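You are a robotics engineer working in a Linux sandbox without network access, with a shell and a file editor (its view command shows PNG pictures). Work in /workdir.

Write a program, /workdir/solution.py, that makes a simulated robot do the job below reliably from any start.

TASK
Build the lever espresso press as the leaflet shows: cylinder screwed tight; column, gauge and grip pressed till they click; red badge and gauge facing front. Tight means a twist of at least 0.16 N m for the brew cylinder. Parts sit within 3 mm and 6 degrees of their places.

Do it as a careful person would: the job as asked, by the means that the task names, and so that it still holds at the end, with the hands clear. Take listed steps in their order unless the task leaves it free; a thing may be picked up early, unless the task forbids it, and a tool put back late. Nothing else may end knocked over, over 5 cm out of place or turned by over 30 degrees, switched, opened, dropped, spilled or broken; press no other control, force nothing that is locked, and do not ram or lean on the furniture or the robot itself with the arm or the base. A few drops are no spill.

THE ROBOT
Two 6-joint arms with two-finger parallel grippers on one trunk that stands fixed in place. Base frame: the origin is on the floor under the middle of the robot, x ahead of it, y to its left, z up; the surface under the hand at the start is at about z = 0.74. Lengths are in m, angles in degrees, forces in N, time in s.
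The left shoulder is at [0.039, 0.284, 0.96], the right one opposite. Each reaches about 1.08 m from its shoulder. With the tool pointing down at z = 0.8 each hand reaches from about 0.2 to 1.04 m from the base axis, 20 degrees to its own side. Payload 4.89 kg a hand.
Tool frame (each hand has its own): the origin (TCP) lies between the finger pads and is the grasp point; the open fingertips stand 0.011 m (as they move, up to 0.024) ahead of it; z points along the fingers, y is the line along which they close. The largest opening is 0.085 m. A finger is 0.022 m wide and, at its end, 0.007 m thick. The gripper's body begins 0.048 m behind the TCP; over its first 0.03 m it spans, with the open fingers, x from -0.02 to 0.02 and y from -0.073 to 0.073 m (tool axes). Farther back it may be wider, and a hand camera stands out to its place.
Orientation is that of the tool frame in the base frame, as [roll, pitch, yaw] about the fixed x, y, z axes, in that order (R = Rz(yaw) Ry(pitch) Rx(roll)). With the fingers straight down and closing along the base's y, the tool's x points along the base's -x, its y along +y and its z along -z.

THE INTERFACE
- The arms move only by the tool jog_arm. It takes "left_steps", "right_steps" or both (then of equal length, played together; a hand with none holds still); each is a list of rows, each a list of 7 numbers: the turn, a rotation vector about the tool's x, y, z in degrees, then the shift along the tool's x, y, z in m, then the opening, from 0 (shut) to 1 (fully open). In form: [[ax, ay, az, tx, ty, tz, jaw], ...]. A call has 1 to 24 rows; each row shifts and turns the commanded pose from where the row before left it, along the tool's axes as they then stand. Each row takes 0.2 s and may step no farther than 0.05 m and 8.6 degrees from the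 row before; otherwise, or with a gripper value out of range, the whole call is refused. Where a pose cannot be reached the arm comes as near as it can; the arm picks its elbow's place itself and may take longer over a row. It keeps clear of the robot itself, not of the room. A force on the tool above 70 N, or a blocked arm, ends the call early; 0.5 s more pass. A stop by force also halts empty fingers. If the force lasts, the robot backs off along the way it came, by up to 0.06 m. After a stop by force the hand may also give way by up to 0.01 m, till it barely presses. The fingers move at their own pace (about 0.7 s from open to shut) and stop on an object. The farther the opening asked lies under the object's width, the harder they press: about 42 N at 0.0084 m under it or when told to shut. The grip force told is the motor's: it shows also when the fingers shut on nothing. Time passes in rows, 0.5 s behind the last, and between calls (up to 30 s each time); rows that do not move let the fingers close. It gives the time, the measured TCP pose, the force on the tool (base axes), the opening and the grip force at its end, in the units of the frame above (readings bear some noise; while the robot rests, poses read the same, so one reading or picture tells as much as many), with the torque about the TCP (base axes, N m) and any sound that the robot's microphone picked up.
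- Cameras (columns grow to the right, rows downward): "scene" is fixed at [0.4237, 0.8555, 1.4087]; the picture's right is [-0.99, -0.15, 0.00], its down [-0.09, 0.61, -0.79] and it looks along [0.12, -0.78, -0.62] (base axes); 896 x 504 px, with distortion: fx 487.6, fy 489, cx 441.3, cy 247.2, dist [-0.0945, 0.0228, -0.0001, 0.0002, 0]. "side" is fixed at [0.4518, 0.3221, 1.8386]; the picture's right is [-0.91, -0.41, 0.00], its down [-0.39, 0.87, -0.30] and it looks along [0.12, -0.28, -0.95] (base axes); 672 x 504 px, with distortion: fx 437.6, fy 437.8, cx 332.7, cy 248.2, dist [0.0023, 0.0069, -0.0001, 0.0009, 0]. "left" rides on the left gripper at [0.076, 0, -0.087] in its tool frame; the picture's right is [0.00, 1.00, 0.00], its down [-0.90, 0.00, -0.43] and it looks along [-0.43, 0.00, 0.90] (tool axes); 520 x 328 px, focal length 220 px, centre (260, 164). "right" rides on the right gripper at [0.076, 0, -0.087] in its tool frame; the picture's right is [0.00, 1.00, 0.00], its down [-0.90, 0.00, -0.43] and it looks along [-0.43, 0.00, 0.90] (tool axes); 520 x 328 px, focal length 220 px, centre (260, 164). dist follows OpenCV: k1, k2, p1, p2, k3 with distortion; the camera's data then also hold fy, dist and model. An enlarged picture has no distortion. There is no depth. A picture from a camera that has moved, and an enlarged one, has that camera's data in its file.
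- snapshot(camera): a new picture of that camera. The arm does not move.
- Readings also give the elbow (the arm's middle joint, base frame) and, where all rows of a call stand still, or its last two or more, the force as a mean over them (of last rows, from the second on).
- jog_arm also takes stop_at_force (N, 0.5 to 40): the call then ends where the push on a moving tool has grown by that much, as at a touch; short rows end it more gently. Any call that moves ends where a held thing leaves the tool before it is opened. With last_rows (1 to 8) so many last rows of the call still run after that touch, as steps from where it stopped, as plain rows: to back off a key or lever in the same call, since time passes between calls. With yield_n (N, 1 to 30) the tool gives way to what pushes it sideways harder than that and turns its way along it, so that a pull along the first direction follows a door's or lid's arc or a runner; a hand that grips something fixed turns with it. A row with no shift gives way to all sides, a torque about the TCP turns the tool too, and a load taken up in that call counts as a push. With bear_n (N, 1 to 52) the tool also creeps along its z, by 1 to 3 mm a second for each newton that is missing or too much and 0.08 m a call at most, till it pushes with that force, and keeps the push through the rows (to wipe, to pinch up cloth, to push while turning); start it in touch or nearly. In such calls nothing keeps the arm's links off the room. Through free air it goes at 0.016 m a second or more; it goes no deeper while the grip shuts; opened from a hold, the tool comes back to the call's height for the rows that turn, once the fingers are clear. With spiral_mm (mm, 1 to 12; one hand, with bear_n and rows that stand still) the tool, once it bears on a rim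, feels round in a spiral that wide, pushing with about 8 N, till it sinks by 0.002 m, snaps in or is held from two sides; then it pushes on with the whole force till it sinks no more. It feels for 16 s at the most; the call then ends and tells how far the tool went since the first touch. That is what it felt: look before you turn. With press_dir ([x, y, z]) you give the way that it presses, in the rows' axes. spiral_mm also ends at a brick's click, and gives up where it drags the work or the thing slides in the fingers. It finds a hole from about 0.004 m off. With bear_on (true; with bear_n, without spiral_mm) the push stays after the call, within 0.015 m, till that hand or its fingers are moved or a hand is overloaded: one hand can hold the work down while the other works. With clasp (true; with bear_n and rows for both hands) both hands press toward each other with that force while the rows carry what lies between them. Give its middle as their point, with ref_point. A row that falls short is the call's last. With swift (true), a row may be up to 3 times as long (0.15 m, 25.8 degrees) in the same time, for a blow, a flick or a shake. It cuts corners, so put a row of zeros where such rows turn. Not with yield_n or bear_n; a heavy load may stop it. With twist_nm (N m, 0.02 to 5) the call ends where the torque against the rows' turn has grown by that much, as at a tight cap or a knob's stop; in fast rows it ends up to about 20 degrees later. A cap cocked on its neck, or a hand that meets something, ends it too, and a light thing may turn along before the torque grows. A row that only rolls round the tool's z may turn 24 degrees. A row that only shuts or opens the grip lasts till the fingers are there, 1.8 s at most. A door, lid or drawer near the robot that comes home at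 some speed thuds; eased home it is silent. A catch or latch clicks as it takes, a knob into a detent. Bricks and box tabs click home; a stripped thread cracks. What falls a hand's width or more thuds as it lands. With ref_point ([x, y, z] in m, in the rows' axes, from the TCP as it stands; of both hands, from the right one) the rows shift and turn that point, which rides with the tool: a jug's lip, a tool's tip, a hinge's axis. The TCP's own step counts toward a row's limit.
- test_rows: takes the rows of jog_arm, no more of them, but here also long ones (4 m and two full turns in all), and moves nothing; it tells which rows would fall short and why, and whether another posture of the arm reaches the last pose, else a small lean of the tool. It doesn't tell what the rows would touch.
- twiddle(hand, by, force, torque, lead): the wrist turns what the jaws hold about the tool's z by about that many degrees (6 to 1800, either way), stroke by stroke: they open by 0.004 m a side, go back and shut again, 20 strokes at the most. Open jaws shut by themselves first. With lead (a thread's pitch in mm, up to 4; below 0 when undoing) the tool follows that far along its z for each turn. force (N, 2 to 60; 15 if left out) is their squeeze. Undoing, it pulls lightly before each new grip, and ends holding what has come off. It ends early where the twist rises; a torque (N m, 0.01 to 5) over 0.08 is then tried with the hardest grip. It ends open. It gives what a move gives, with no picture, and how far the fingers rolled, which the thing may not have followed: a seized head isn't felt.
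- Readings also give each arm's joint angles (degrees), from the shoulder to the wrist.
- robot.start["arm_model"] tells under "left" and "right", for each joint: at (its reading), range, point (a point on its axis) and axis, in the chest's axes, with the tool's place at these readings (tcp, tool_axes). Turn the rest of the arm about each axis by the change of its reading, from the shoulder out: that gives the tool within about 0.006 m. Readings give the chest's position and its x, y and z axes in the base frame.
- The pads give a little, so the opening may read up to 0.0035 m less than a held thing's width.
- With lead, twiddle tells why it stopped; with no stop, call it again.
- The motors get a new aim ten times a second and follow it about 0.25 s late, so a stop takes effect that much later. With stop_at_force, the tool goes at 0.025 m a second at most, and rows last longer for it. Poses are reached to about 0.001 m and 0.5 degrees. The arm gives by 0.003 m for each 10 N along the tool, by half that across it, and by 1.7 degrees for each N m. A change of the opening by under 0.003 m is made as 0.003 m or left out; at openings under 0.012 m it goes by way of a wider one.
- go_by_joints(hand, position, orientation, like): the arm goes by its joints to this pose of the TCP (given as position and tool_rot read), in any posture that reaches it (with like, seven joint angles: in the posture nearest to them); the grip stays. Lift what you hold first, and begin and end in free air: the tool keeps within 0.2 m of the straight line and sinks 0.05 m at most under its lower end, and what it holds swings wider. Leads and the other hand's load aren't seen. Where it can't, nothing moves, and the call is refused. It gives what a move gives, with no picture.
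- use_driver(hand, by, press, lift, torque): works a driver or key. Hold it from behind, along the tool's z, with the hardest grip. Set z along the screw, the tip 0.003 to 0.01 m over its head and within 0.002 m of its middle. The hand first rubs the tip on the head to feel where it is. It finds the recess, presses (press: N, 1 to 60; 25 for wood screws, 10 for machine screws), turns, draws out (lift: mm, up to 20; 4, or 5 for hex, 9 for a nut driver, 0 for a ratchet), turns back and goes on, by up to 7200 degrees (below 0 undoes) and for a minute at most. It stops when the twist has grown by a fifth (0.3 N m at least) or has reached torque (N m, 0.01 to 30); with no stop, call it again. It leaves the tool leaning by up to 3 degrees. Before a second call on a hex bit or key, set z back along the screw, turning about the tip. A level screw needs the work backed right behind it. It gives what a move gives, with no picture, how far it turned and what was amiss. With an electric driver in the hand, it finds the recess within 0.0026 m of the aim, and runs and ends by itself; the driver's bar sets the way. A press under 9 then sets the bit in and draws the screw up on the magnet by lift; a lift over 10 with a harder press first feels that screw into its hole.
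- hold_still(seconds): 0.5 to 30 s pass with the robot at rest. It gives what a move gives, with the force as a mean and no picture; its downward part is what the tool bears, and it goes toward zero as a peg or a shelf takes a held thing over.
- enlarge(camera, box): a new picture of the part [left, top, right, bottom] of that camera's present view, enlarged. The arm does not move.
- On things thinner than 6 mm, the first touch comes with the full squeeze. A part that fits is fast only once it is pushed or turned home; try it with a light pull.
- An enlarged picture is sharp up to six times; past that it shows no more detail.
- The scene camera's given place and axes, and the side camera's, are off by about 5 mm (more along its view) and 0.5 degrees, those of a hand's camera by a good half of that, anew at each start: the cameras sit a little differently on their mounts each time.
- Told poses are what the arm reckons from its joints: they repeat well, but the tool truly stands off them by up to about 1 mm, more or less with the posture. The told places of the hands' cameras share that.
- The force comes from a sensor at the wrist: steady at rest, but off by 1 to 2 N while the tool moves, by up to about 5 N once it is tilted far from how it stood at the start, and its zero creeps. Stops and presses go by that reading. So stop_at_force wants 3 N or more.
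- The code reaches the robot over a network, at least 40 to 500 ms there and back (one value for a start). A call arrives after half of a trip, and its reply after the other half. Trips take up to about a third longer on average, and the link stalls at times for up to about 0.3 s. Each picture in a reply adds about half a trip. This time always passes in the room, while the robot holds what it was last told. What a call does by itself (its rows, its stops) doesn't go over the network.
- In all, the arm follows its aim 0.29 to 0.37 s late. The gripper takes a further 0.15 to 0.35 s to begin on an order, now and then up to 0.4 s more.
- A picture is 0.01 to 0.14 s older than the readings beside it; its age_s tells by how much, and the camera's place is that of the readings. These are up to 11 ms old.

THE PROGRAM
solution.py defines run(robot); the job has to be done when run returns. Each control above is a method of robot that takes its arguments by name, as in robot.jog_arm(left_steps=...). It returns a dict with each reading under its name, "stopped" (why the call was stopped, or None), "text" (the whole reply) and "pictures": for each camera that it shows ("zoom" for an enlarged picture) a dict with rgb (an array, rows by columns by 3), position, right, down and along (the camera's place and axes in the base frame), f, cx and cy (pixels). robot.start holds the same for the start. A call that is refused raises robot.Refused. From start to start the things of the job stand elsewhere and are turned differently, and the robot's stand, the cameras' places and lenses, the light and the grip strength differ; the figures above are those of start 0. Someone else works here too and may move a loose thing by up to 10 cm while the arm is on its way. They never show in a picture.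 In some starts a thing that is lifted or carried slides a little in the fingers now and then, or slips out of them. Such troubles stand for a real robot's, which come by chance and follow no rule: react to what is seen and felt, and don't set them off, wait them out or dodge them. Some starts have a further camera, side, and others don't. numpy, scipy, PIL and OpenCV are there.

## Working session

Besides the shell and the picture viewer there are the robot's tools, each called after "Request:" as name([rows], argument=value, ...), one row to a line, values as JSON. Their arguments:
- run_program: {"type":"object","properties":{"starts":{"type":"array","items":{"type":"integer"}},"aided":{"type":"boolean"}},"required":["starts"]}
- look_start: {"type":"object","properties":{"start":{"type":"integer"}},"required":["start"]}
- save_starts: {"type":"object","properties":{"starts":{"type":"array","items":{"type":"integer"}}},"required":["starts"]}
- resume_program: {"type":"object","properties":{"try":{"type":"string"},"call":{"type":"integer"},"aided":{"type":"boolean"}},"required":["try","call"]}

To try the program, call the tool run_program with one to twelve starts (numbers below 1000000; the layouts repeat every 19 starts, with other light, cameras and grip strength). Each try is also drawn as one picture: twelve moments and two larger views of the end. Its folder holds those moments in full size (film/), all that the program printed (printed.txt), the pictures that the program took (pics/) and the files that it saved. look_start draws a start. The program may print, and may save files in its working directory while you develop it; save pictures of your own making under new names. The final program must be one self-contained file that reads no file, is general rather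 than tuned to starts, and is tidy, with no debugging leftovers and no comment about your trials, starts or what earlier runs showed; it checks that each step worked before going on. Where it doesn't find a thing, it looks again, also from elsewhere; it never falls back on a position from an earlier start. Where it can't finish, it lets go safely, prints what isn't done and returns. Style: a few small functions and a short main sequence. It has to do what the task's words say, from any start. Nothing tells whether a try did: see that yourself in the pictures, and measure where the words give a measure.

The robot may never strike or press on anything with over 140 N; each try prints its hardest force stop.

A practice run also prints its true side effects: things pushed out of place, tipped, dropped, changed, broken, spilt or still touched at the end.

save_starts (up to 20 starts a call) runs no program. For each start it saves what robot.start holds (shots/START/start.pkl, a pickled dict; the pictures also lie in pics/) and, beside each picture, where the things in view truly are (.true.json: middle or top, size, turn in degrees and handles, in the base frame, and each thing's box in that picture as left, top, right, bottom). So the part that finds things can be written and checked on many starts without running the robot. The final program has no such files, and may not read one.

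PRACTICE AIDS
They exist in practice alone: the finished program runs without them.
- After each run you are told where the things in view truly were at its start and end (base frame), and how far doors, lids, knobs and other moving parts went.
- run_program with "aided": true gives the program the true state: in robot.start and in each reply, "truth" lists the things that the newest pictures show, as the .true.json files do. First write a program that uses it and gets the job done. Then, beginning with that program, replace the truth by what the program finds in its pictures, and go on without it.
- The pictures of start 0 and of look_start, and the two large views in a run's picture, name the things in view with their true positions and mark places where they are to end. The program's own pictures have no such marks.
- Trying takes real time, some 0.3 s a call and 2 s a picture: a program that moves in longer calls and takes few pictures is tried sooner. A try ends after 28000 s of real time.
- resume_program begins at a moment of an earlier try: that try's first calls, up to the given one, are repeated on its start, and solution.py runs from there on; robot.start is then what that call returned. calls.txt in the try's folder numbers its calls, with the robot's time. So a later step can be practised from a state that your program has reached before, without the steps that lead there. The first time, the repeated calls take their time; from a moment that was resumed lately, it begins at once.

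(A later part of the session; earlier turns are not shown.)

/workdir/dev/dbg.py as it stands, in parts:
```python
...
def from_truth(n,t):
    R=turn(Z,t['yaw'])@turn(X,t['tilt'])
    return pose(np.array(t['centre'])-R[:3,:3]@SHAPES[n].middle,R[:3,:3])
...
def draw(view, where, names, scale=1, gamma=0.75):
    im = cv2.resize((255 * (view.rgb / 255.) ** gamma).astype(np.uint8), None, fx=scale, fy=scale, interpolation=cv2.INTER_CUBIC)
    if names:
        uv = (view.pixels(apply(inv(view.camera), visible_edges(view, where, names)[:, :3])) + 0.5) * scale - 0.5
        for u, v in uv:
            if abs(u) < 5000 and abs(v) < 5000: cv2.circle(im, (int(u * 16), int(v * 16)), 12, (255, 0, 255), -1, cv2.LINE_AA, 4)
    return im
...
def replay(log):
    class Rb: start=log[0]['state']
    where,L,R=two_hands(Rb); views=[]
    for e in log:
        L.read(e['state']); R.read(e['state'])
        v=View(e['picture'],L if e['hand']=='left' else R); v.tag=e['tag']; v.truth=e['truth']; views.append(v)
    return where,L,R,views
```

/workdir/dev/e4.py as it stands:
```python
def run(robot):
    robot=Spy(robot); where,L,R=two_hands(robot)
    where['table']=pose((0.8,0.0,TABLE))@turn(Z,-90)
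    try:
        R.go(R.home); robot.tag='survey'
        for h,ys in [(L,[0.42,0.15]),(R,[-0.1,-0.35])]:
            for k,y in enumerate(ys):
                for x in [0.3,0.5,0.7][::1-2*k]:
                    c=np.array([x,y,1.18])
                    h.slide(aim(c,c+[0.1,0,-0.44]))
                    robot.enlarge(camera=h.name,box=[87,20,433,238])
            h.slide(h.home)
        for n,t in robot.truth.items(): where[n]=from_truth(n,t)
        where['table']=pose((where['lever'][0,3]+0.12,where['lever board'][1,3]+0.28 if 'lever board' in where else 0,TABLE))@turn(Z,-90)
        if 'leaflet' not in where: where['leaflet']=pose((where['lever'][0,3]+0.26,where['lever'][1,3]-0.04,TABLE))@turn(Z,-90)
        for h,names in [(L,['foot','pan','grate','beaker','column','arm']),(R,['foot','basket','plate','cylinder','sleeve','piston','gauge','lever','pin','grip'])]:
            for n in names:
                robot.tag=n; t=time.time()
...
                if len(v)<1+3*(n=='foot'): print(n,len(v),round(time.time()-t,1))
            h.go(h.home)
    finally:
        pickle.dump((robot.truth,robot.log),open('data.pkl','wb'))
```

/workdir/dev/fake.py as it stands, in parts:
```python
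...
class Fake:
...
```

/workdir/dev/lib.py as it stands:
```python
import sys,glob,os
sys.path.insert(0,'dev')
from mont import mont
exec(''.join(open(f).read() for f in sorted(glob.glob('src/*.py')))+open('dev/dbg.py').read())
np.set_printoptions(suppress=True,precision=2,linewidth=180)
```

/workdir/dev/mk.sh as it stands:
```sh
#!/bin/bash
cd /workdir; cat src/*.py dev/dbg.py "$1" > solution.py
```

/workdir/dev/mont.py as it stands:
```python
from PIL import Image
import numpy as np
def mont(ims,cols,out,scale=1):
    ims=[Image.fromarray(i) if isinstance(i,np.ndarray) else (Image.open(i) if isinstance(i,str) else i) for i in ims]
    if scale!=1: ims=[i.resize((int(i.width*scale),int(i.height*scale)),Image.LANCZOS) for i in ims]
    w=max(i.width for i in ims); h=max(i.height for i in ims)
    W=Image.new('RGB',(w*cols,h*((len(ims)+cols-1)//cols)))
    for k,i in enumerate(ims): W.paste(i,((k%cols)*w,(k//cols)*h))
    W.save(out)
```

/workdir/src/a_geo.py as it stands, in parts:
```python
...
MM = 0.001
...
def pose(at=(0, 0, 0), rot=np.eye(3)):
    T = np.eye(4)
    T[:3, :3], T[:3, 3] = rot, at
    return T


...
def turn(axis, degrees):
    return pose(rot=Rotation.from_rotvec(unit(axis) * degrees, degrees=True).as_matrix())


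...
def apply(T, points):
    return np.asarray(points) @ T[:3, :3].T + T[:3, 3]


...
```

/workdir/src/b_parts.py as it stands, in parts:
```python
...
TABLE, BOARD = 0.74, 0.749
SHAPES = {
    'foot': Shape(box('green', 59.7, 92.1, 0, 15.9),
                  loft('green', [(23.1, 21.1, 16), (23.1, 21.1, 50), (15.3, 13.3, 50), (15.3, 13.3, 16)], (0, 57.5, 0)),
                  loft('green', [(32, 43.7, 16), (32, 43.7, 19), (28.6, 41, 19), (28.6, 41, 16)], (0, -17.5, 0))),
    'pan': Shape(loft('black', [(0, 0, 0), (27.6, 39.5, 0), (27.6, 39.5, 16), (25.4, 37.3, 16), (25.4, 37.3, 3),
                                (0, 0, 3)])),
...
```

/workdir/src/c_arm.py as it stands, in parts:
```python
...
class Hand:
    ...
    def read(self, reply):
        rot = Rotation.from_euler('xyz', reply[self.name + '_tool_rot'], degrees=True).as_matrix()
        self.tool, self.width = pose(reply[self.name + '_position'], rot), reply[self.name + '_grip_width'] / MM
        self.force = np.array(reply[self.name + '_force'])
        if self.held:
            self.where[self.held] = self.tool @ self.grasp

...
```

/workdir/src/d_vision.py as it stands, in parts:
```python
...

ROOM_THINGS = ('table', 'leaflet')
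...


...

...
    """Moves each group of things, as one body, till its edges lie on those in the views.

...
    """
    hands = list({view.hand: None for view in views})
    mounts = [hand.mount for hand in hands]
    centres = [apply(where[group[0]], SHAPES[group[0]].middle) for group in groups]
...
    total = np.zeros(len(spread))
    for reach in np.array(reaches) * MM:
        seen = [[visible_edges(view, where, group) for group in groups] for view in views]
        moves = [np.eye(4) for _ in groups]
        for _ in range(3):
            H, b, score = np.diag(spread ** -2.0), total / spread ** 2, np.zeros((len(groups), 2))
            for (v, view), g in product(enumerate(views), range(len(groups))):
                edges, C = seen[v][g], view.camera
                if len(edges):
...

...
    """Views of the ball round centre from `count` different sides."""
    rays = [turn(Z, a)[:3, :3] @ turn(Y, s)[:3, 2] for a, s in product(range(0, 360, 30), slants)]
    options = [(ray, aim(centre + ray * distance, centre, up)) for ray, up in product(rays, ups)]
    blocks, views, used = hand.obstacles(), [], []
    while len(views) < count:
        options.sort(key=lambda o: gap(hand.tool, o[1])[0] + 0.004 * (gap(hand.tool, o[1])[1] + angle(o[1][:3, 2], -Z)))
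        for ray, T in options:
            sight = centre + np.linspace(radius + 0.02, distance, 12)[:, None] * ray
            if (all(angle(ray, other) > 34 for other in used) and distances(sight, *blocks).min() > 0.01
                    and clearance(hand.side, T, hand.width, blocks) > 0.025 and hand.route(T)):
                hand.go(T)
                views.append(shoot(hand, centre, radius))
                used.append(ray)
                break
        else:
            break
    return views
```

View /workdir/tmp2.png

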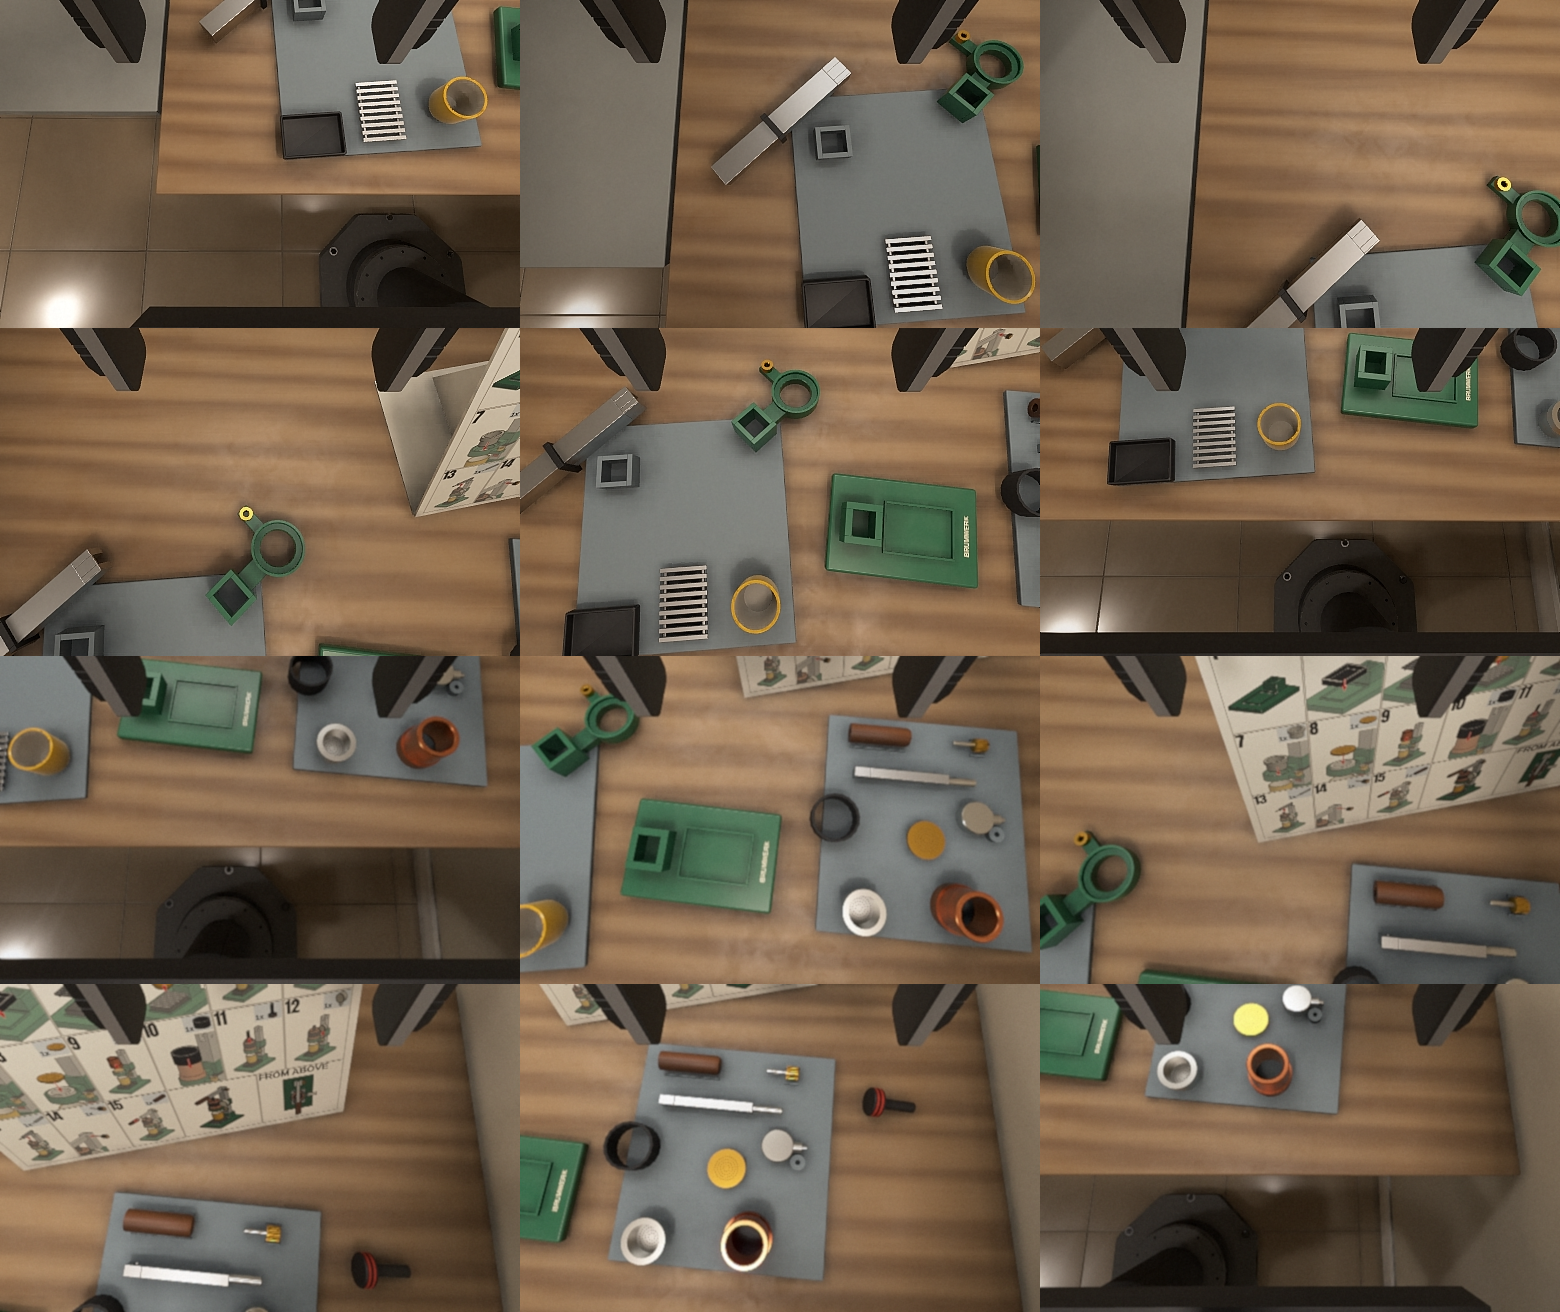

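```bash
cd /workdir; python3 - <<'E'
import re
p='src/d_vision.py'; s=open(p).read()
s=s.replace("def fit(views, where, groups, reaches, doubt=(10, 10), slack=(0.05, 0.2), calibrate=False):","def fit(views, where, groups, reaches, doubt=LOOSE, slack=(0.05, 0.2), calibrate=False):")
s=s.replace("""    reaches (mm): how far edges are sought, round by round. doubt, slack (degrees, mm): how far a group and a
    camera may be off. Returns, for each group, the share of its visible edges that the pictures bear out.""","""    reaches (mm): how far edges are sought, round by round. doubt (degrees about, mm along the base's axes) and
    slack (degrees, mm): how far a group and a camera may be off. Returns the share of each group's edges found.""")
s=s.replace("""    spread = np.concatenate([np.repeat([np.radians(a), b * MM], 3) for a, b in [doubt] * len(groups) + [slack] * len(hands)])
""","""    spread = (np.array([doubt] * len(groups) + [np.repeat(slack, 3)] * len(hands)) * np.repeat([np.pi / 180, MM], 3)).ravel()
""")
s=s.replace("ROOM_THINGS = ('table', 'leaflet')\n","ROOM_THINGS = ('table', 'leaflet')\nLOOSE, FLAT = (10, 10, 10, 10, 10, 10), (0.03, 0.03, 10, 10, 10, 0.1)\n")
s=s.replace("def look(hand, centre, radius, count=2, distance=0.3, slants=(25, 38)):","def look(hand, centre, radius, count=2, distance=0.3, slants=(25, 38), ups=(X, X + Y, X - Y)):")
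s=s.replace("product(rays, (X, X + Y, X - Y))","product(rays, ups)")
open(p,'w').write(s)
p='dev/e4.py'; s=open(p).read()
s=s.replace("""                v=look(h,apply(where[n],SHAPES[n].middle),SHAPES[n].radius+0.012,4 if n=='foot' else 2)
""","""                c=apply(where[n],SHAPES[n].middle)
                if n=='foot': v=[v for up,d,k in((Y,0.22,1),(X,0.36,2),(-Y,0.22,1)) for v in look(h,c,0.11,k,d,ups=(up,))]
                else: v=look(h,c,SHAPES[n].radius+0.012)
""").replace("if len(v)<2 or time.time()-t>15","if len(v)<1+3*(n=='foot')")
open(p,'w').write(s)
E
bash dev/mk.sh dev/e4.py
python3 - <<'E'
import sys,time,os
sys.path.insert(0,'dev')
from fake import Fake
import solution as S
for n in range(19):
    f=Fake(n); t=time.time()
    try: S.run(f)
    except Exception as e: print(n,repr(e))
os.remove('data.pkl')
E
```

```text
(no output)
```

Request:
run_program(starts=[1,2,3,4,5,6,8,9,10], aided=true)

```text
start 1: the program ran to its end; ended at 151 s after 99 calls; force stops 0; side effects: none; picture: runs/010_start1/film.png
truly, at the start (base frame, m): press foot middle [0.774, 0.033, 0.765], turned 42.0 degrees; drip pan middle [0.616, 0.45, 0.757], turned 6.0 degrees; drip grate middle [0.597, 0.318, 0.753], turned -90.0 degrees; enamel beaker middle [0.56, 0.217, 0.774], turned 75.0 degrees; brew arm middle [0.735, 0.244, 0.766], turned -61.0 degrees; press basket middle [0.607, -0.157, 0.764], turned 61.0 degrees; shower plate middle [0.614, -0.247, 0.753], turned -89.0 degrees; heat sleeve middle [0.703, -0.163, 0.764], turned -89.0 degrees; piston middle [0.69, -0.243, 0.782], turned 96.0 degrees; lever middle [0.772, -0.234, 0.759], turned 1.0 degrees; hinge pin middle [0.826, -0.308, 0.758], turned -179.0 degrees; column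 middle [0.835, 0.394, 0.763], turned -31.0 degrees; brew cylinder middle [0.638, -0.344, 0.777], turned -53.0 degrees; pressure gauge middle [0.796, -0.361, 0.758], turned 8.0 degrees; lever grip middle [0.824, -0.186, 0.762], turned 1.0 degrees; lever board middle [0.714, -0.251, 0.749], turned -89.0 degrees
truly, at the end (base frame, m): press foot middle [0.774, 0.033, 0.765], turned 42.0 degrees; drip pan middle [0.616, 0.45, 0.757], turned 6.0 degrees; drip grate middle [0.597, 0.318, 0.753], turned -90.0 degrees; enamel beaker middle [0.56, 0.217, 0.774], turned 75.0 degrees; brew arm middle [0.735, 0.244, 0.766], turned -61.0 degrees; press basket middle [0.607, -0.157, 0.764], turned 61.0 degrees; shower plate middle [0.614, -0.247, 0.753], turned -89.0 degrees; heat sleeve middle [0.703, -0.163, 0.764], turned -89.0 degrees; piston middle [0.69, -0.243, 0.782], turned 96.0 degrees; lever middle [0.772, -0.234, 0.759], turned 1.0 degrees; hinge pin middle [0.826, -0.308, 0.758], turned -179.0 degrees; column middle [0.835, 0.394, 0.763], turned -31.0 degrees; brew cylinder middle [0.638, -0.344, 0.777], turned -53.0 degrees; pressure gauge middle [0.796, -0.361, 0.758], turned 8.0 degrees; lever grip middle [0.824, -0.186, 0.762], turned 1.0 degrees

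start 2: the program ran to its end; ended at 154 s after 97 calls; force stops 0; side effects: none; picture: runs/010_start2/film.png
truly, at the start (base frame, m): press foot middle [0.705, 0.034, 0.765], turned -107.0 degrees; drip pan middle [0.585, 0.444, 0.756], turned 158.0 degrees; drip grate middle [0.769, 0.423, 0.749], turned -95.0 degrees; enamel beaker middle [0.591, 0.134, 0.765], turned -19.0 degrees; brew arm middle [0.82, 0.258, 0.766], turned 68.0 degrees; press basket middle [0.813, -0.357, 0.764], turned -115.0 degrees; shower plate middle [0.646, -0.202, 0.753], turned -70.0 degrees; heat sleeve middle [0.655, -0.123, 0.764], turned 170.0 degrees; piston middle [0.735, -0.056, 0.763], turned -177.0 degrees; lever middle [0.789, -0.216, 0.759], turned 4.0 degrees; hinge pin middle [0.846, -0.287, 0.758], turned -176.0 degrees; column middle [0.651, 0.384, 0.766], turned -39.0 degrees; brew cylinder middle [0.61, -0.381, 0.773], turned -87.0 degrees; pressure gauge middle [0.704, -0.357, 0.758], turned 42.0 degrees; lever grip middle [0.839, -0.166, 0.762], turned 3.0 degrees; lever board middle [0.732, -0.235, 0.749], turned -86.0 degrees
truly, at the end (base frame, m): press foot middle [0.705, 0.034, 0.765], turned -107.0 degrees; drip pan middle [0.585, 0.444, 0.756], turned 158.0 degrees; drip grate middle [0.769, 0.423, 0.749], turned -95.0 degrees; enamel beaker middle [0.591, 0.134, 0.765], turned -19.0 degrees; brew arm middle [0.82, 0.258, 0.766], turned 68.0 degrees; press basket middle [0.813, -0.357, 0.764], turned -115.0 degrees; shower plate middle [0.646, -0.202, 0.753], turned -70.0 degrees; heat sleeve middle [0.655, -0.123, 0.764], turned 170.0 degrees; piston middle [0.735, -0.056, 0.763], turned -177.0 degrees; lever middle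 [0.789, -0.216, 0.759], turned 4.0 degrees; hinge pin middle [0.846, -0.287, 0.758], turned -176.0 degrees; column middle [0.651, 0.384, 0.766], turned -39.0 degrees; brew cylinder middle [0.61, -0.381, 0.773], turned -87.0 degrees; pressure gauge middle [0.704, -0.357, 0.758], turned 42.0 degrees; lever grip middle [0.839, -0.166, 0.762], turned 3.0 degrees

start 3: the program ran to its end; ended at 165 s after 101 calls; force stops 0; side effects: none; picture: runs/010_start3/film.png
truly, at the start (base frame, m): press foot middle [0.511, 0.034, 0.765], turned -81.0 degrees; drip pan middle [0.456, 0.411, 0.757], turned 173.0 degrees; drip grate middle [0.521, 0.275, 0.753], turned -137.0 degrees; enamel beaker middle [0.484, 0.181, 0.774], turned -107.0 degrees; brew arm middle [0.673, 0.216, 0.766], turned -130.0 degrees; press basket middle [0.473, -0.124, 0.764], turned -93.0 degrees; shower plate middle [0.638, -0.38, 0.752], turned 125.0 degrees; heat sleeve middle [0.574, -0.146, 0.764], turned -98.0 degrees; piston middle [0.565, -0.248, 0.782], turned -88.0 degrees; lever middle [0.634, -0.229, 0.759], turned 2.0 degrees; hinge pin middle [0.69, -0.301, 0.758], turned -177.0 degrees; column middle [0.671, 0.33, 0.766], turned 85.0 degrees; brew cylinder middle [0.478, -0.291, 0.777], turned -98.0 degrees; pressure gauge middle [0.552, -0.307, 0.76], turned -138.0 degrees; lever grip middle [0.685, -0.18, 0.762], turned 2.0 degrees; frame board middle [0.588, 0.302, 0.757], turned -92.0 degrees
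truly, at the end (base frame, m): press foot middle [0.511, 0.034, 0.765], turned -81.0 degrees; drip pan middle [0.456, 0.411, 0.757], turned 173.0 degrees; drip grate middle [0.521, 0.275, 0.753], turned -137.0 degrees; enamel beaker middle [0.484, 0.181, 0.774], turned -107.0 degrees; brew arm middle [0.673, 0.216, 0.766], turned -130.0 degrees; press basket middle [0.473, -0.124, 0.764], turned -93.0 degrees; shower plate middle [0.638, -0.38, 0.752], turned 125.0 degrees; heat sleeve middle [0.574, -0.146, 0.764], turned -98.0 degrees; piston middle [0.565, -0.248, 0.782], turned -88.0 degrees; lever middle [0.634, -0.229, 0.759], turned 2.0 degrees; hinge pin middle [0.69, -0.301, 0.758], turned -177.0 degrees; column middle [0.671, 0.33, 0.766], turned 85.0 degrees; brew cylinder middle [0.478, -0.291, 0.777], turned -98.0 degrees; pressure gauge middle [0.552, -0.307, 0.76], turned -138.0 degrees; lever grip middle [0.685, -0.18, 0.762], turned 2.0 degrees; lever board middle [0.577, -0.248, 0.749], turned -88.0 degrees

start 4: the program ran to its end; ended at 164 s after 101 calls; force stops 0; side effects: none; picture: runs/010_start4/film.png
truly, at the start (base frame, m): press foot middle [0.657, 0.007, 0.765], turned -114.0 degrees; drip pan middle [0.509, 0.359, 0.757], turned 49.0 degrees; drip grate middle [0.638, 0.294, 0.753], turned 141.0 degrees; enamel beaker middle [0.54, 0.201, 0.774], turned -141.0 degrees; brew arm middle [0.797, 0.221, 0.766], turned -39.0 degrees; press basket middle [0.514, -0.175, 0.764], turned 16.0 degrees; shower plate middle [0.552, -0.241, 0.753], turned -89.0 degrees; heat sleeve middle [0.643, -0.175, 0.764], turned 172.0 degrees; piston middle [0.64, -0.244, 0.782], turned -89.0 degrees; lever middle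 [0.71, -0.226, 0.759], turned 1.0 degrees; hinge pin middle [0.764, -0.299, 0.758], turned -179.0 degrees; column middle [0.738, 0.362, 0.766], turned 151.0 degrees; brew cylinder middle [0.597, -0.33, 0.777], turned 131.0 degrees; pressure gauge middle [0.805, -0.357, 0.756], turned 66.0 degrees; lever grip middle [0.761, -0.178, 0.762], turned 1.0 degrees; frame board middle [0.646, 0.314, 0.757], turned -82.0 degrees
truly, at the end (base frame, m): press foot middle [0.657, 0.007, 0.765], turned -114.0 degrees; drip pan middle [0.509, 0.359, 0.757], turned 49.0 degrees; drip grate middle [0.638, 0.294, 0.753], turned 141.0 degrees; enamel beaker middle [0.54, 0.201, 0.774], turned -141.0 degrees; brew arm middle [0.797, 0.221, 0.766], turned -39.0 degrees; press basket middle [0.514, -0.175, 0.764], turned 16.0 degrees; shower plate middle [0.552, -0.241, 0.753], turned -89.0 degrees; heat sleeve middle [0.643, -0.175, 0.764], turned 172.0 degrees; piston middle [0.64, -0.244, 0.782], turned -89.0 degrees; lever middle [0.71, -0.226, 0.759], turned 1.0 degrees; hinge pin middle [0.764, -0.299, 0.758], turned -179.0 degrees; column middle [0.738, 0.362, 0.766], turned 151.0 degrees; brew cylinder middle [0.597, -0.33, 0.777], turned 131.0 degrees; pressure gauge middle [0.805, -0.357, 0.756], turned 66.0 degrees; lever grip middle [0.761, -0.178, 0.762], turned 1.0 degrees; frame board middle [0.646, 0.314, 0.757], turned -82.0 degrees

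start 5: the program ran to its end; ended at 164 s after 103 calls; force stops 0; side effects: none; picture: runs/010_start5/film.png
truly, at the start (base frame, m): press foot middle [0.67, 0.026, 0.765], turned 91.0 degrees; drip pan middle [0.543, 0.429, 0.757], turned -67.0 degrees; drip grate middle [0.543, 0.294, 0.753], turned -134.0 degrees; enamel beaker middle [0.587, 0.119, 0.765], turned -171.0 degrees; brew arm middle [0.747, 0.187, 0.766], turned 179.0 degrees; press basket middle [0.539, -0.119, 0.764], turned 1.0 degrees; shower plate middle [0.521, -0.301, 0.753], turned 16.0 degrees; heat sleeve middle [0.654, -0.144, 0.764], turned -91.0 degrees; piston middle [0.539, -0.194, 0.782], turned 154.0 degrees; lever middle [0.72, -0.218, 0.759], turned -1.0 degrees; hinge pin middle [0.771, -0.293, 0.758], turned 179.0 degrees; column middle [0.762, 0.456, 0.765], turned -134.0 degrees; brew cylinder middle [0.623, -0.341, 0.777], turned 163.0 degrees; pressure gauge middle [0.681, -0.325, 0.758], turned -1.0 degrees; lever grip middle [0.774, -0.172, 0.762], turned -1.0 degrees; frame board middle [0.667, 0.311, 0.757], turned -89.0 degrees
truly, at the end (base frame, m): press foot middle [0.67, 0.026, 0.765], turned 91.0 degrees; drip pan middle [0.543, 0.429, 0.757], turned -67.0 degrees; drip grate middle [0.543, 0.294, 0.753], turned -134.0 degrees; enamel beaker middle [0.587, 0.119, 0.765], turned -171.0 degrees; brew arm middle [0.747, 0.187, 0.766], turned 179.0 degrees; press basket middle [0.539, -0.119, 0.764], turned 1.0 degrees; shower plate middle [0.521, -0.301, 0.753], turned 16.0 degrees; heat sleeve middle [0.654, -0.144, 0.764], turned -91.0 degrees; piston middle [0.539, -0.194, 0.782], turned 154.0 degrees; lever middle [0.72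, -0.218, 0.759], turned -1.0 degrees; hinge pin middle [0.771, -0.293, 0.758], turned 179.0 degrees; column middle [0.762, 0.456, 0.765], turned -134.0 degrees; brew cylinder middle [0.623, -0.341, 0.777], turned 163.0 degrees; pressure gauge middle [0.681, -0.325, 0.758], turned -1.0 degrees; lever grip middle [0.774, -0.172, 0.762], turned -1.0 degrees

start 6: the program ran to its end; ended at 144 s after 99 calls; force stops 0; side effects: none; picture: runs/010_start6/film.png
truly, at the start (base frame, m): press foot middle [0.761, -0.073, 0.765], turned 1.0 degrees; drip pan middle [0.712, 0.314, 0.757], turned 42.0 degrees; drip grate middle [0.606, 0.14, 0.753], turned 98.0 degrees; enamel beaker middle [0.55, 0.072, 0.769], turned -166.0 degrees; brew arm middle [0.723, 0.137, 0.766], turned -3.0 degrees; press basket middle [0.631, -0.224, 0.764], turned -144.0 degrees; shower plate middle [0.598, -0.35, 0.753], turned -167.0 degrees; heat sleeve middle [0.713, -0.264, 0.764], turned -96.0 degrees; piston middle [0.676, -0.349, 0.782], turned -120.0 degrees; lever middle [0.773, -0.343, 0.759], turned -6.0 degrees; hinge pin middle [0.818, -0.423, 0.758], turned 174.0 degrees; column middle [0.821, 0.283, 0.766], turned -158.0 degrees; brew cylinder middle [0.597, -0.463, 0.777], turned -81.0 degrees; pressure gauge middle [0.688, -0.412, 0.758], turned -93.0 degrees; lever grip middle [0.831, -0.302, 0.762], turned -6.0 degrees; frame board middle [0.708, 0.186, 0.757], turned -89.0 degrees
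truly, at the end (base frame, m): press foot middle [0.761, -0.073, 0.765], turned 1.0 degrees; drip pan middle [0.712, 0.314, 0.757], turned 42.0 degrees; drip grate middle [0.606, 0.14, 0.753], turned 98.0 degrees; enamel beaker middle [0.55, 0.072, 0.769], turned -166.0 degrees; brew arm middle [0.723, 0.137, 0.766], turned -3.0 degrees; press basket middle [0.631, -0.224, 0.764], turned -144.0 degrees; shower plate middle [0.598, -0.35, 0.753], turned -167.0 degrees; heat sleeve middle [0.713, -0.264, 0.764], turned -96.0 degrees; piston middle [0.676, -0.349, 0.782], turned -120.0 degrees; lever middle [0.773, -0.343, 0.759], turned -6.0 degrees; hinge pin middle [0.818, -0.423, 0.758], turned 174.0 degrees; column middle [0.821, 0.283, 0.766], turned -158.0 degrees; brew cylinder middle [0.597, -0.463, 0.777], turned -81.0 degrees; pressure gauge middle [0.688, -0.412, 0.758], turned -93.0 degrees; lever grip middle [0.831, -0.302, 0.762], turned -6.0 degrees

start 8: the program ran to its end; ended at 169 s after 99 calls; force stops 0; side effects: none; picture: runs/010_start8/film.png
truly, at the start (base frame, m): press foot middle [0.603, -0.061, 0.765], turned 57.0 degrees; drip pan middle [0.472, 0.349, 0.754], turned -5.0 degrees; drip grate middle [0.574, 0.346, 0.75], turned -90.0 degrees; enamel beaker middle [0.508, 0.099, 0.774], turned -64.0 degrees; brew arm middle [0.699, 0.143, 0.766], turned -87.0 degrees; press basket middle [0.572, -0.447, 0.764], turned 3.0 degrees; shower plate middle [0.532, -0.332, 0.753], turned 32.0 degrees; heat sleeve middle [0.601, -0.222, 0.764], turned 68.0 degrees; piston middle [0.606, -0.361, 0.782], turned 33.0 degrees; lever middle [0.668, -0.326, 0.759], turned 1.0 degrees; hinge pin middle [0.723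, -0.399, 0.758], turned -179.0 degrees; column middle [0.583, 0.182, 0.766], turned -173.0 degrees; brew cylinder middle [0.468, -0.455, 0.774], turned -40.0 degrees; pressure gauge middle [0.737, -0.485, 0.753], turned -177.0 degrees; lever grip middle [0.72, -0.277, 0.762], turned 1.0 degrees; frame board middle [0.632, 0.227, 0.757], turned -87.0 degrees
truly, at the end (base frame, m): press foot middle [0.603, -0.061, 0.765], turned 57.0 degrees; drip pan middle [0.472, 0.349, 0.754], turned -5.0 degrees; drip grate middle [0.574, 0.346, 0.75], turned -90.0 degrees; enamel beaker middle [0.508, 0.099, 0.774], turned -64.0 degrees; brew arm middle [0.699, 0.143, 0.766], turned -87.0 degrees; press basket middle [0.572, -0.447, 0.764], turned 3.0 degrees; shower plate middle [0.532, -0.332, 0.753], turned 32.0 degrees; heat sleeve middle [0.601, -0.222, 0.764], turned 68.0 degrees; piston middle [0.606, -0.361, 0.782], turned 33.0 degrees; lever middle [0.668, -0.326, 0.759], turned 1.0 degrees; hinge pin middle [0.723, -0.399, 0.758], turned -179.0 degrees; column middle [0.583, 0.182, 0.766], turned -173.0 degrees; brew cylinder middle [0.468, -0.455, 0.774], turned -40.0 degrees; pressure gauge middle [0.737, -0.485, 0.753], turned -177.0 degrees; lever grip middle [0.72, -0.277, 0.762], turned 1.0 degrees; lever board middle [0.611, -0.343, 0.749], turned -89.0 degrees

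start 9: the program ran to its end; ended at 180 s after 102 calls; force stops 0; side effects: none; picture: runs/010_start9/film.png
truly, at the start (base frame, m): press foot middle [0.366, 0.044, 0.765], turned -77.0 degrees; drip pan middle [0.273, 0.435, 0.757], turned -51.0 degrees; drip grate middle [0.32, 0.31, 0.753], turned -90.0 degrees; enamel beaker middle [0.308, 0.123, 0.765], turned 8.0 degrees; brew arm middle [0.46, 0.285, 0.766], turned 168.0 degrees; press basket middle [0.384, -0.242, 0.764], turned 152.0 degrees; shower plate middle [0.279, -0.237, 0.753], turned 101.0 degrees; heat sleeve middle [0.403, -0.158, 0.764], turned -96.0 degrees; piston middle [0.37, -0.446, 0.754], turned 7.0 degrees; lever middle [0.464, -0.237, 0.759], turned -6.0 degrees; hinge pin middle [0.509, -0.316, 0.758], turned 174.0 degrees; column middle [0.477, 0.458, 0.763], turned 109.0 degrees; brew cylinder middle [0.31, -0.131, 0.777], turned -179.0 degrees; pressure gauge middle [0.484, -0.37, 0.758], turned -69.0 degrees; lever grip middle [0.521, -0.195, 0.762], turned -6.0 degrees; press leaflet middle [0.725, -0.209, 0.873], turned -75.0 degrees
truly, at the end (base frame, m): press foot middle [0.366, 0.044, 0.765], turned -77.0 degrees; drip pan middle [0.273, 0.435, 0.757], turned -51.0 degrees; drip grate middle [0.32, 0.31, 0.753], turned -90.0 degrees; enamel beaker middle [0.308, 0.123, 0.765], turned 8.0 degrees; brew arm middle [0.46, 0.285, 0.766], turned 168.0 degrees; press basket middle [0.384, -0.242, 0.764], turned 152.0 degrees; shower plate middle [0.279, -0.237, 0.753], turned 101.0 degrees; heat sleeve middle [0.403, -0.158, 0.764], turned -96.0 degrees; piston middle [0.37, -0.446, 0.754], turned 7.0 degrees; lever middle [0.464, -0.237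, 0.759], turned -6.0 degrees; hinge pin middle [0.509, -0.316, 0.758], turned 174.0 degrees; column middle [0.477, 0.458, 0.763], turned 109.0 degrees; brew cylinder middle [0.31, -0.131, 0.777], turned -179.0 degrees; pressure gauge middle [0.484, -0.37, 0.758], turned -69.0 degrees; lever grip middle [0.521, -0.195, 0.762], turned -6.0 degrees; frame board middle [0.405, 0.31, 0.757], turned -90.0 degrees

start 10: the program ran to its end; ended at 165 s after 97 calls; force stops 0; side effects: none; picture: runs/010_start10/film.png
truly, at the start (base frame, m): press foot middle [0.555, 0.038, 0.765], turned 171.0 degrees; drip pan middle [0.406, 0.441, 0.756], turned 8.0 degrees; drip grate middle [0.403, 0.276, 0.753], turned -84.0 degrees; enamel beaker middle [0.398, 0.122, 0.765], turned -8.0 degrees; brew arm middle [0.586, 0.253, 0.766], turned -17.0 degrees; press basket middle [0.456, -0.358, 0.764], turned 94.0 degrees; shower plate middle [0.424, -0.235, 0.753], turned 150.0 degrees; heat sleeve middle [0.499, -0.121, 0.764], turned 91.0 degrees; piston middle [0.378, -0.159, 0.782], turned 61.0 degrees; lever middle [0.563, -0.224, 0.759], turned 0.0 degrees; hinge pin middle [0.616, -0.298, 0.758], turned -180.0 degrees; column middle [0.546, 0.408, 0.766], turned 116.0 degrees; brew cylinder middle [0.64, -0.38, 0.773], turned 44.0 degrees; pressure gauge middle [0.359, -0.275, 0.757], turned -115.0 degrees; lever grip middle [0.616, -0.177, 0.762], turned 0.0 degrees; lever board middle [0.505, -0.24, 0.749], turned -90.0 degrees
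truly, at the end (base frame, m): press foot middle [0.555, 0.038, 0.765], turned 171.0 degrees; drip pan middle [0.406, 0.441, 0.756], turned 8.0 degrees; drip grate middle [0.403, 0.276, 0.753], turned -84.0 degrees; enamel beaker middle [0.398, 0.122, 0.765], turned -8.0 degrees; brew arm middle [0.586, 0.253, 0.766], turned -17.0 degrees; press basket middle [0.456, -0.358, 0.764], turned 94.0 degrees; shower plate middle [0.424, -0.235, 0.753], turned 150.0 degrees; heat sleeve middle [0.499, -0.121, 0.764], turned 91.0 degrees; piston middle [0.378, -0.159, 0.782], turned 61.0 degrees; lever middle [0.563, -0.224, 0.759], turned 0.0 degrees; hinge pin middle [0.616, -0.298, 0.758], turned -180.0 degrees; column middle [0.546, 0.408, 0.766], turned 116.0 degrees; brew cylinder middle [0.64, -0.38, 0.773], turned 44.0 degrees; pressure gauge middle [0.359, -0.275, 0.757], turned -115.0 degrees; lever grip middle [0.616, -0.177, 0.762], turned 0.0 degrees; lever board middle [0.505, -0.24, 0.749], turned -90.0 degrees
```

```bash
cd /workdir; cat > dev/gt.py <<'E'
exec(open('dev/lib.py').read())
RUNS=sorted(glob.glob('runs/009_*')+glob.glob('runs/010_*'))
GT={}; errs={}
for run in RUNS:
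    truth,log=pickle.load(open(f'{run}/data.pkl','rb'))
    where,L,R,views=replay(log)
    for n,t in truth.items(): where[n]=from_truth(n,t)
    q=fit([v for v in views if v.tag=='foot'],where,[['foot']],(8,5,3,1.5,1,1),FLAT,slack=(0.6,4),calibrate=True)
    out=[]
    for n in list(where):
        vs=[v for v in views if v.tag==n]
        if not vs or n=='foot': continue
        t=truth[n]; best=[]
        for a in ([0] if t['tilt'] in(0,90) or n in('column','gauge') else range(0,360,45)):
            if t['tilt']<45: Rm=turn(turn(Z,a)[:3,0],t['tilt'])@turn(Z,t['yaw'])
            elif n in('beaker','piston'): Rm=turn(Z,t['yaw']+a)@turn(X,t['tilt'])
            else: Rm=turn(Z,t['yaw'])@turn(X,t['tilt'])
            for roll in ([0,-20,20] if n=='gauge' else [0]):
                Rr=(Rm@turn(Z,roll))[:3,:3]
                where[n]=pose(np.array(t['centre'])-Rr@SHAPES[n].middle,Rr)
                best.append((fit(vs,where,[[n]],(5,3,2,1))[0],where[n]))
        s,where[n]=max(best,key=lambda b:b[0])
        e=(apply(where[n],SHAPES[n].middle)-truth[n]['centre'])*1000; errs.setdefault(n,[]).append([*e,s]); out.append(e)
    for n in('frame board','lever board'):
        if n in where: where[n]=pose((*where[n][:2,3],TABLE),where[n][:3,:3]); fit([v for v in views if v.tag=='survey'],where,[[n]],(5,3,2),FLAT)
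    print(run,q,'L',np.median(out[:3],0),'R',np.median(out[-8:],0),'foot',(apply(where['foot'],SHAPES['foot'].middle)-truth['foot']['centre'])*1000,[n for n in SHAPES if n not in where])
    GT[run]=(dict(where),L.mount,R.mount)
for n,e in errs.items(): e=np.array(e); print(n,e[:,:3].mean(0),np.abs(e[:,:3]).max(0),np.sort(e[:,3]))
pickle.dump(GT,open('dev/gt.pkl','wb'))
E
python3 dev/gt.py
```

```text
runs/009_start0 [0.65] L [-0.46  0.25  0.33] R [-0.67  0.08 -0.14] foot [ 0.01 -0.11  0.  ] ['table']
runs/009_start7 [0.65] L [-1.41  0.27  0.59] R [-0.86 -0.13 -0.86] foot [-1.37  0.19 -0.  ] ['table']
runs/010_start1 [0.59] L [-0.09  0.66  0.53] R [ 0.04 -0.04 -0.19] foot [-0.71  0.33 -0.01] ['table']
runs/010_start10 [0.72] L [-1.22  0.18  0.05] R [-0.31 -0.35 -0.43] foot [-0.06 -0.66 -0.01] ['table']
runs/010_start2 [0.61] L [ 0.09 -0.49 -0.02] R [ 0.12  0.27 -0.33] foot [ 0.16 -0.15 -0.05] ['leaflet', 'table']
runs/010_start3 [0.58] L [-0.19 -0.38  0.96] R [ 0.34  0.04 -0.29] foot [-0.32 -0.05  0.01] ['table']
runs/010_start4 [0.6] L [ 0.52 -0.3   0.2 ] R [0.54 0.08 0.02] foot [ 0.92  0.08 -0.03] ['table']
runs/010_start5 [0.64] L [0.   0.33 0.8 ] R [-0.02 -0.03 -0.72] foot [-0.46 -0.32 -0.02] ['table']
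runs/010_start6 [0.7] L [-0.2  -0.18 -0.18] R [ 0.3  -0.28 -0.02] foot [ 0.11  0.45 -0.  ] ['table']
runs/010_start8 [0.64] L [-0.54  0.24  0.2 ] R [-0.08 -0.04  0.1 ] foot [-0.3   0.17 -0.06] ['table']
runs/010_start9 [0.52] L [ 1.11 -0.   -0.15] R [ 0.78  1.63 -2.68] foot [ 0.74 -0.41  0.02] ['table']
pan [-0.32 -0.01  0.23] [2.28 0.66 1.3 ] [0.63 0.65 0.67 0.73 0.73 0.73 0.73 0.74 0.74 0.79 0.81]
grate [-0.12  0.12  0.39] [1.41 0.57 0.97] [0.74 0.81 0.82 0.82 0.82 0.82 0.82 0.83 0.83 0.84 0.9 ]
beaker [-0.4   0.    0.31] [1.95 0.85 1.38] [0.32 0.59 0.68 0.71 0.72 0.75 0.76 0.78 0.78 0.79 0.8 ]
arm [-0.17 -0.08  0.41] [1.59 1.06 1.  ] [0.58 0.74 0.74 0.74 0.77 0.78 0.78 0.78 0.8  0.81 0.82]
basket [-0.04  0.19  0.4 ] [1.51 2.15 0.94] [0.36 0.66 0.69 0.69 0.72 0.73 0.74 0.74 0.75 0.76 0.76]
plate [-0.42  0.1   0.41] [2.77 0.98 1.23] [0.73 0.74 0.82 0.83 0.83 0.83 0.84 0.84 0.86 0.87 0.87]
sleeve [-0.08 -0.03 -0.48] [0.79 1.2  2.68] [0.32 0.77 0.78 0.8  0.81 0.82 0.83 0.84 0.84 0.85 0.87]
piston [-0.26  0.07  0.  ] [1.37 2.06 0.79] [0.63 0.7  0.72 0.79 0.83 0.84 0.84 0.87 0.87 0.89 0.9 ]
lever [ 0.5   0.22 -1.73] [2.87 3.21 8.54] [0.45 0.71 0.72 0.74 0.75 0.76 0.77 0.78 0.8  0.8  0.84]
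pin [ 1.36  0.39 -3.56] [2.8  2.48 7.62] [0.52 0.58 0.59 0.59 0.63 0.64 0.65 0.71 0.72 0.75 0.76]
column [-0.2  -0.05  0.1 ] [1.24 0.92 1.13] [0.68 0.73 0.77 0.77 0.77 0.77 0.78 0.78 0.79 0.83 0.89]
cylinder [-0.38  0.05 -0.19] [1.67 1.07 2.69] [0.33 0.75 0.75 0.76 0.78 0.78 0.78 0.79 0.79 0.8  0.83]
gauge [-0.02 -0.09 -0.58] [1.24 0.77 3.42] [0.46 0.64 0.64 0.65 0.71 0.74 0.75 0.75 0.78 0.78 0.83]
grip [ 0.39  0.58 -0.85] [1.04 2.91 1.96] [0.61 0.74 0.76 0.78 0.78 0.79 0.8  0.8  0.81 0.82 0.82]
```

```bash
cd /workdir; cat >> dev/lib.py <<'E'
def load(run):
    truth,log=pickle.load(open(f'{run}/data.pkl','rb'))
    where,L,R,views=replay(log)
    w,L.mount,R.mount=pickle.load(open('dev/gt.pkl','rb'))[run]; where.update(w)
    return truth,where,L,R,views
RUNS=sorted(glob.glob('runs/009_*')+glob.glob('runs/010_*'))
E
python3 - <<'E'
exec(open('dev/lib.py').read())
ims=[]
for run,ns in [('runs/009_start0',['basket','sleeve']),('runs/010_start3',['pin','lever'])]:
    truth,where,L,R,views=load(run)
    for n in ns: ims+=[draw(v,where,[n])[::-1,::-1] for v in views if v.tag==n]
truth,where,L,R,views=load('runs/010_start9')
ims+=[draw(v,where,['foot'])[::-1,::-1] for v in views if v.tag=='foot'][4:]
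mont(ims,4,'tmp.png',0.8)
E
```

```text
(no output)
```

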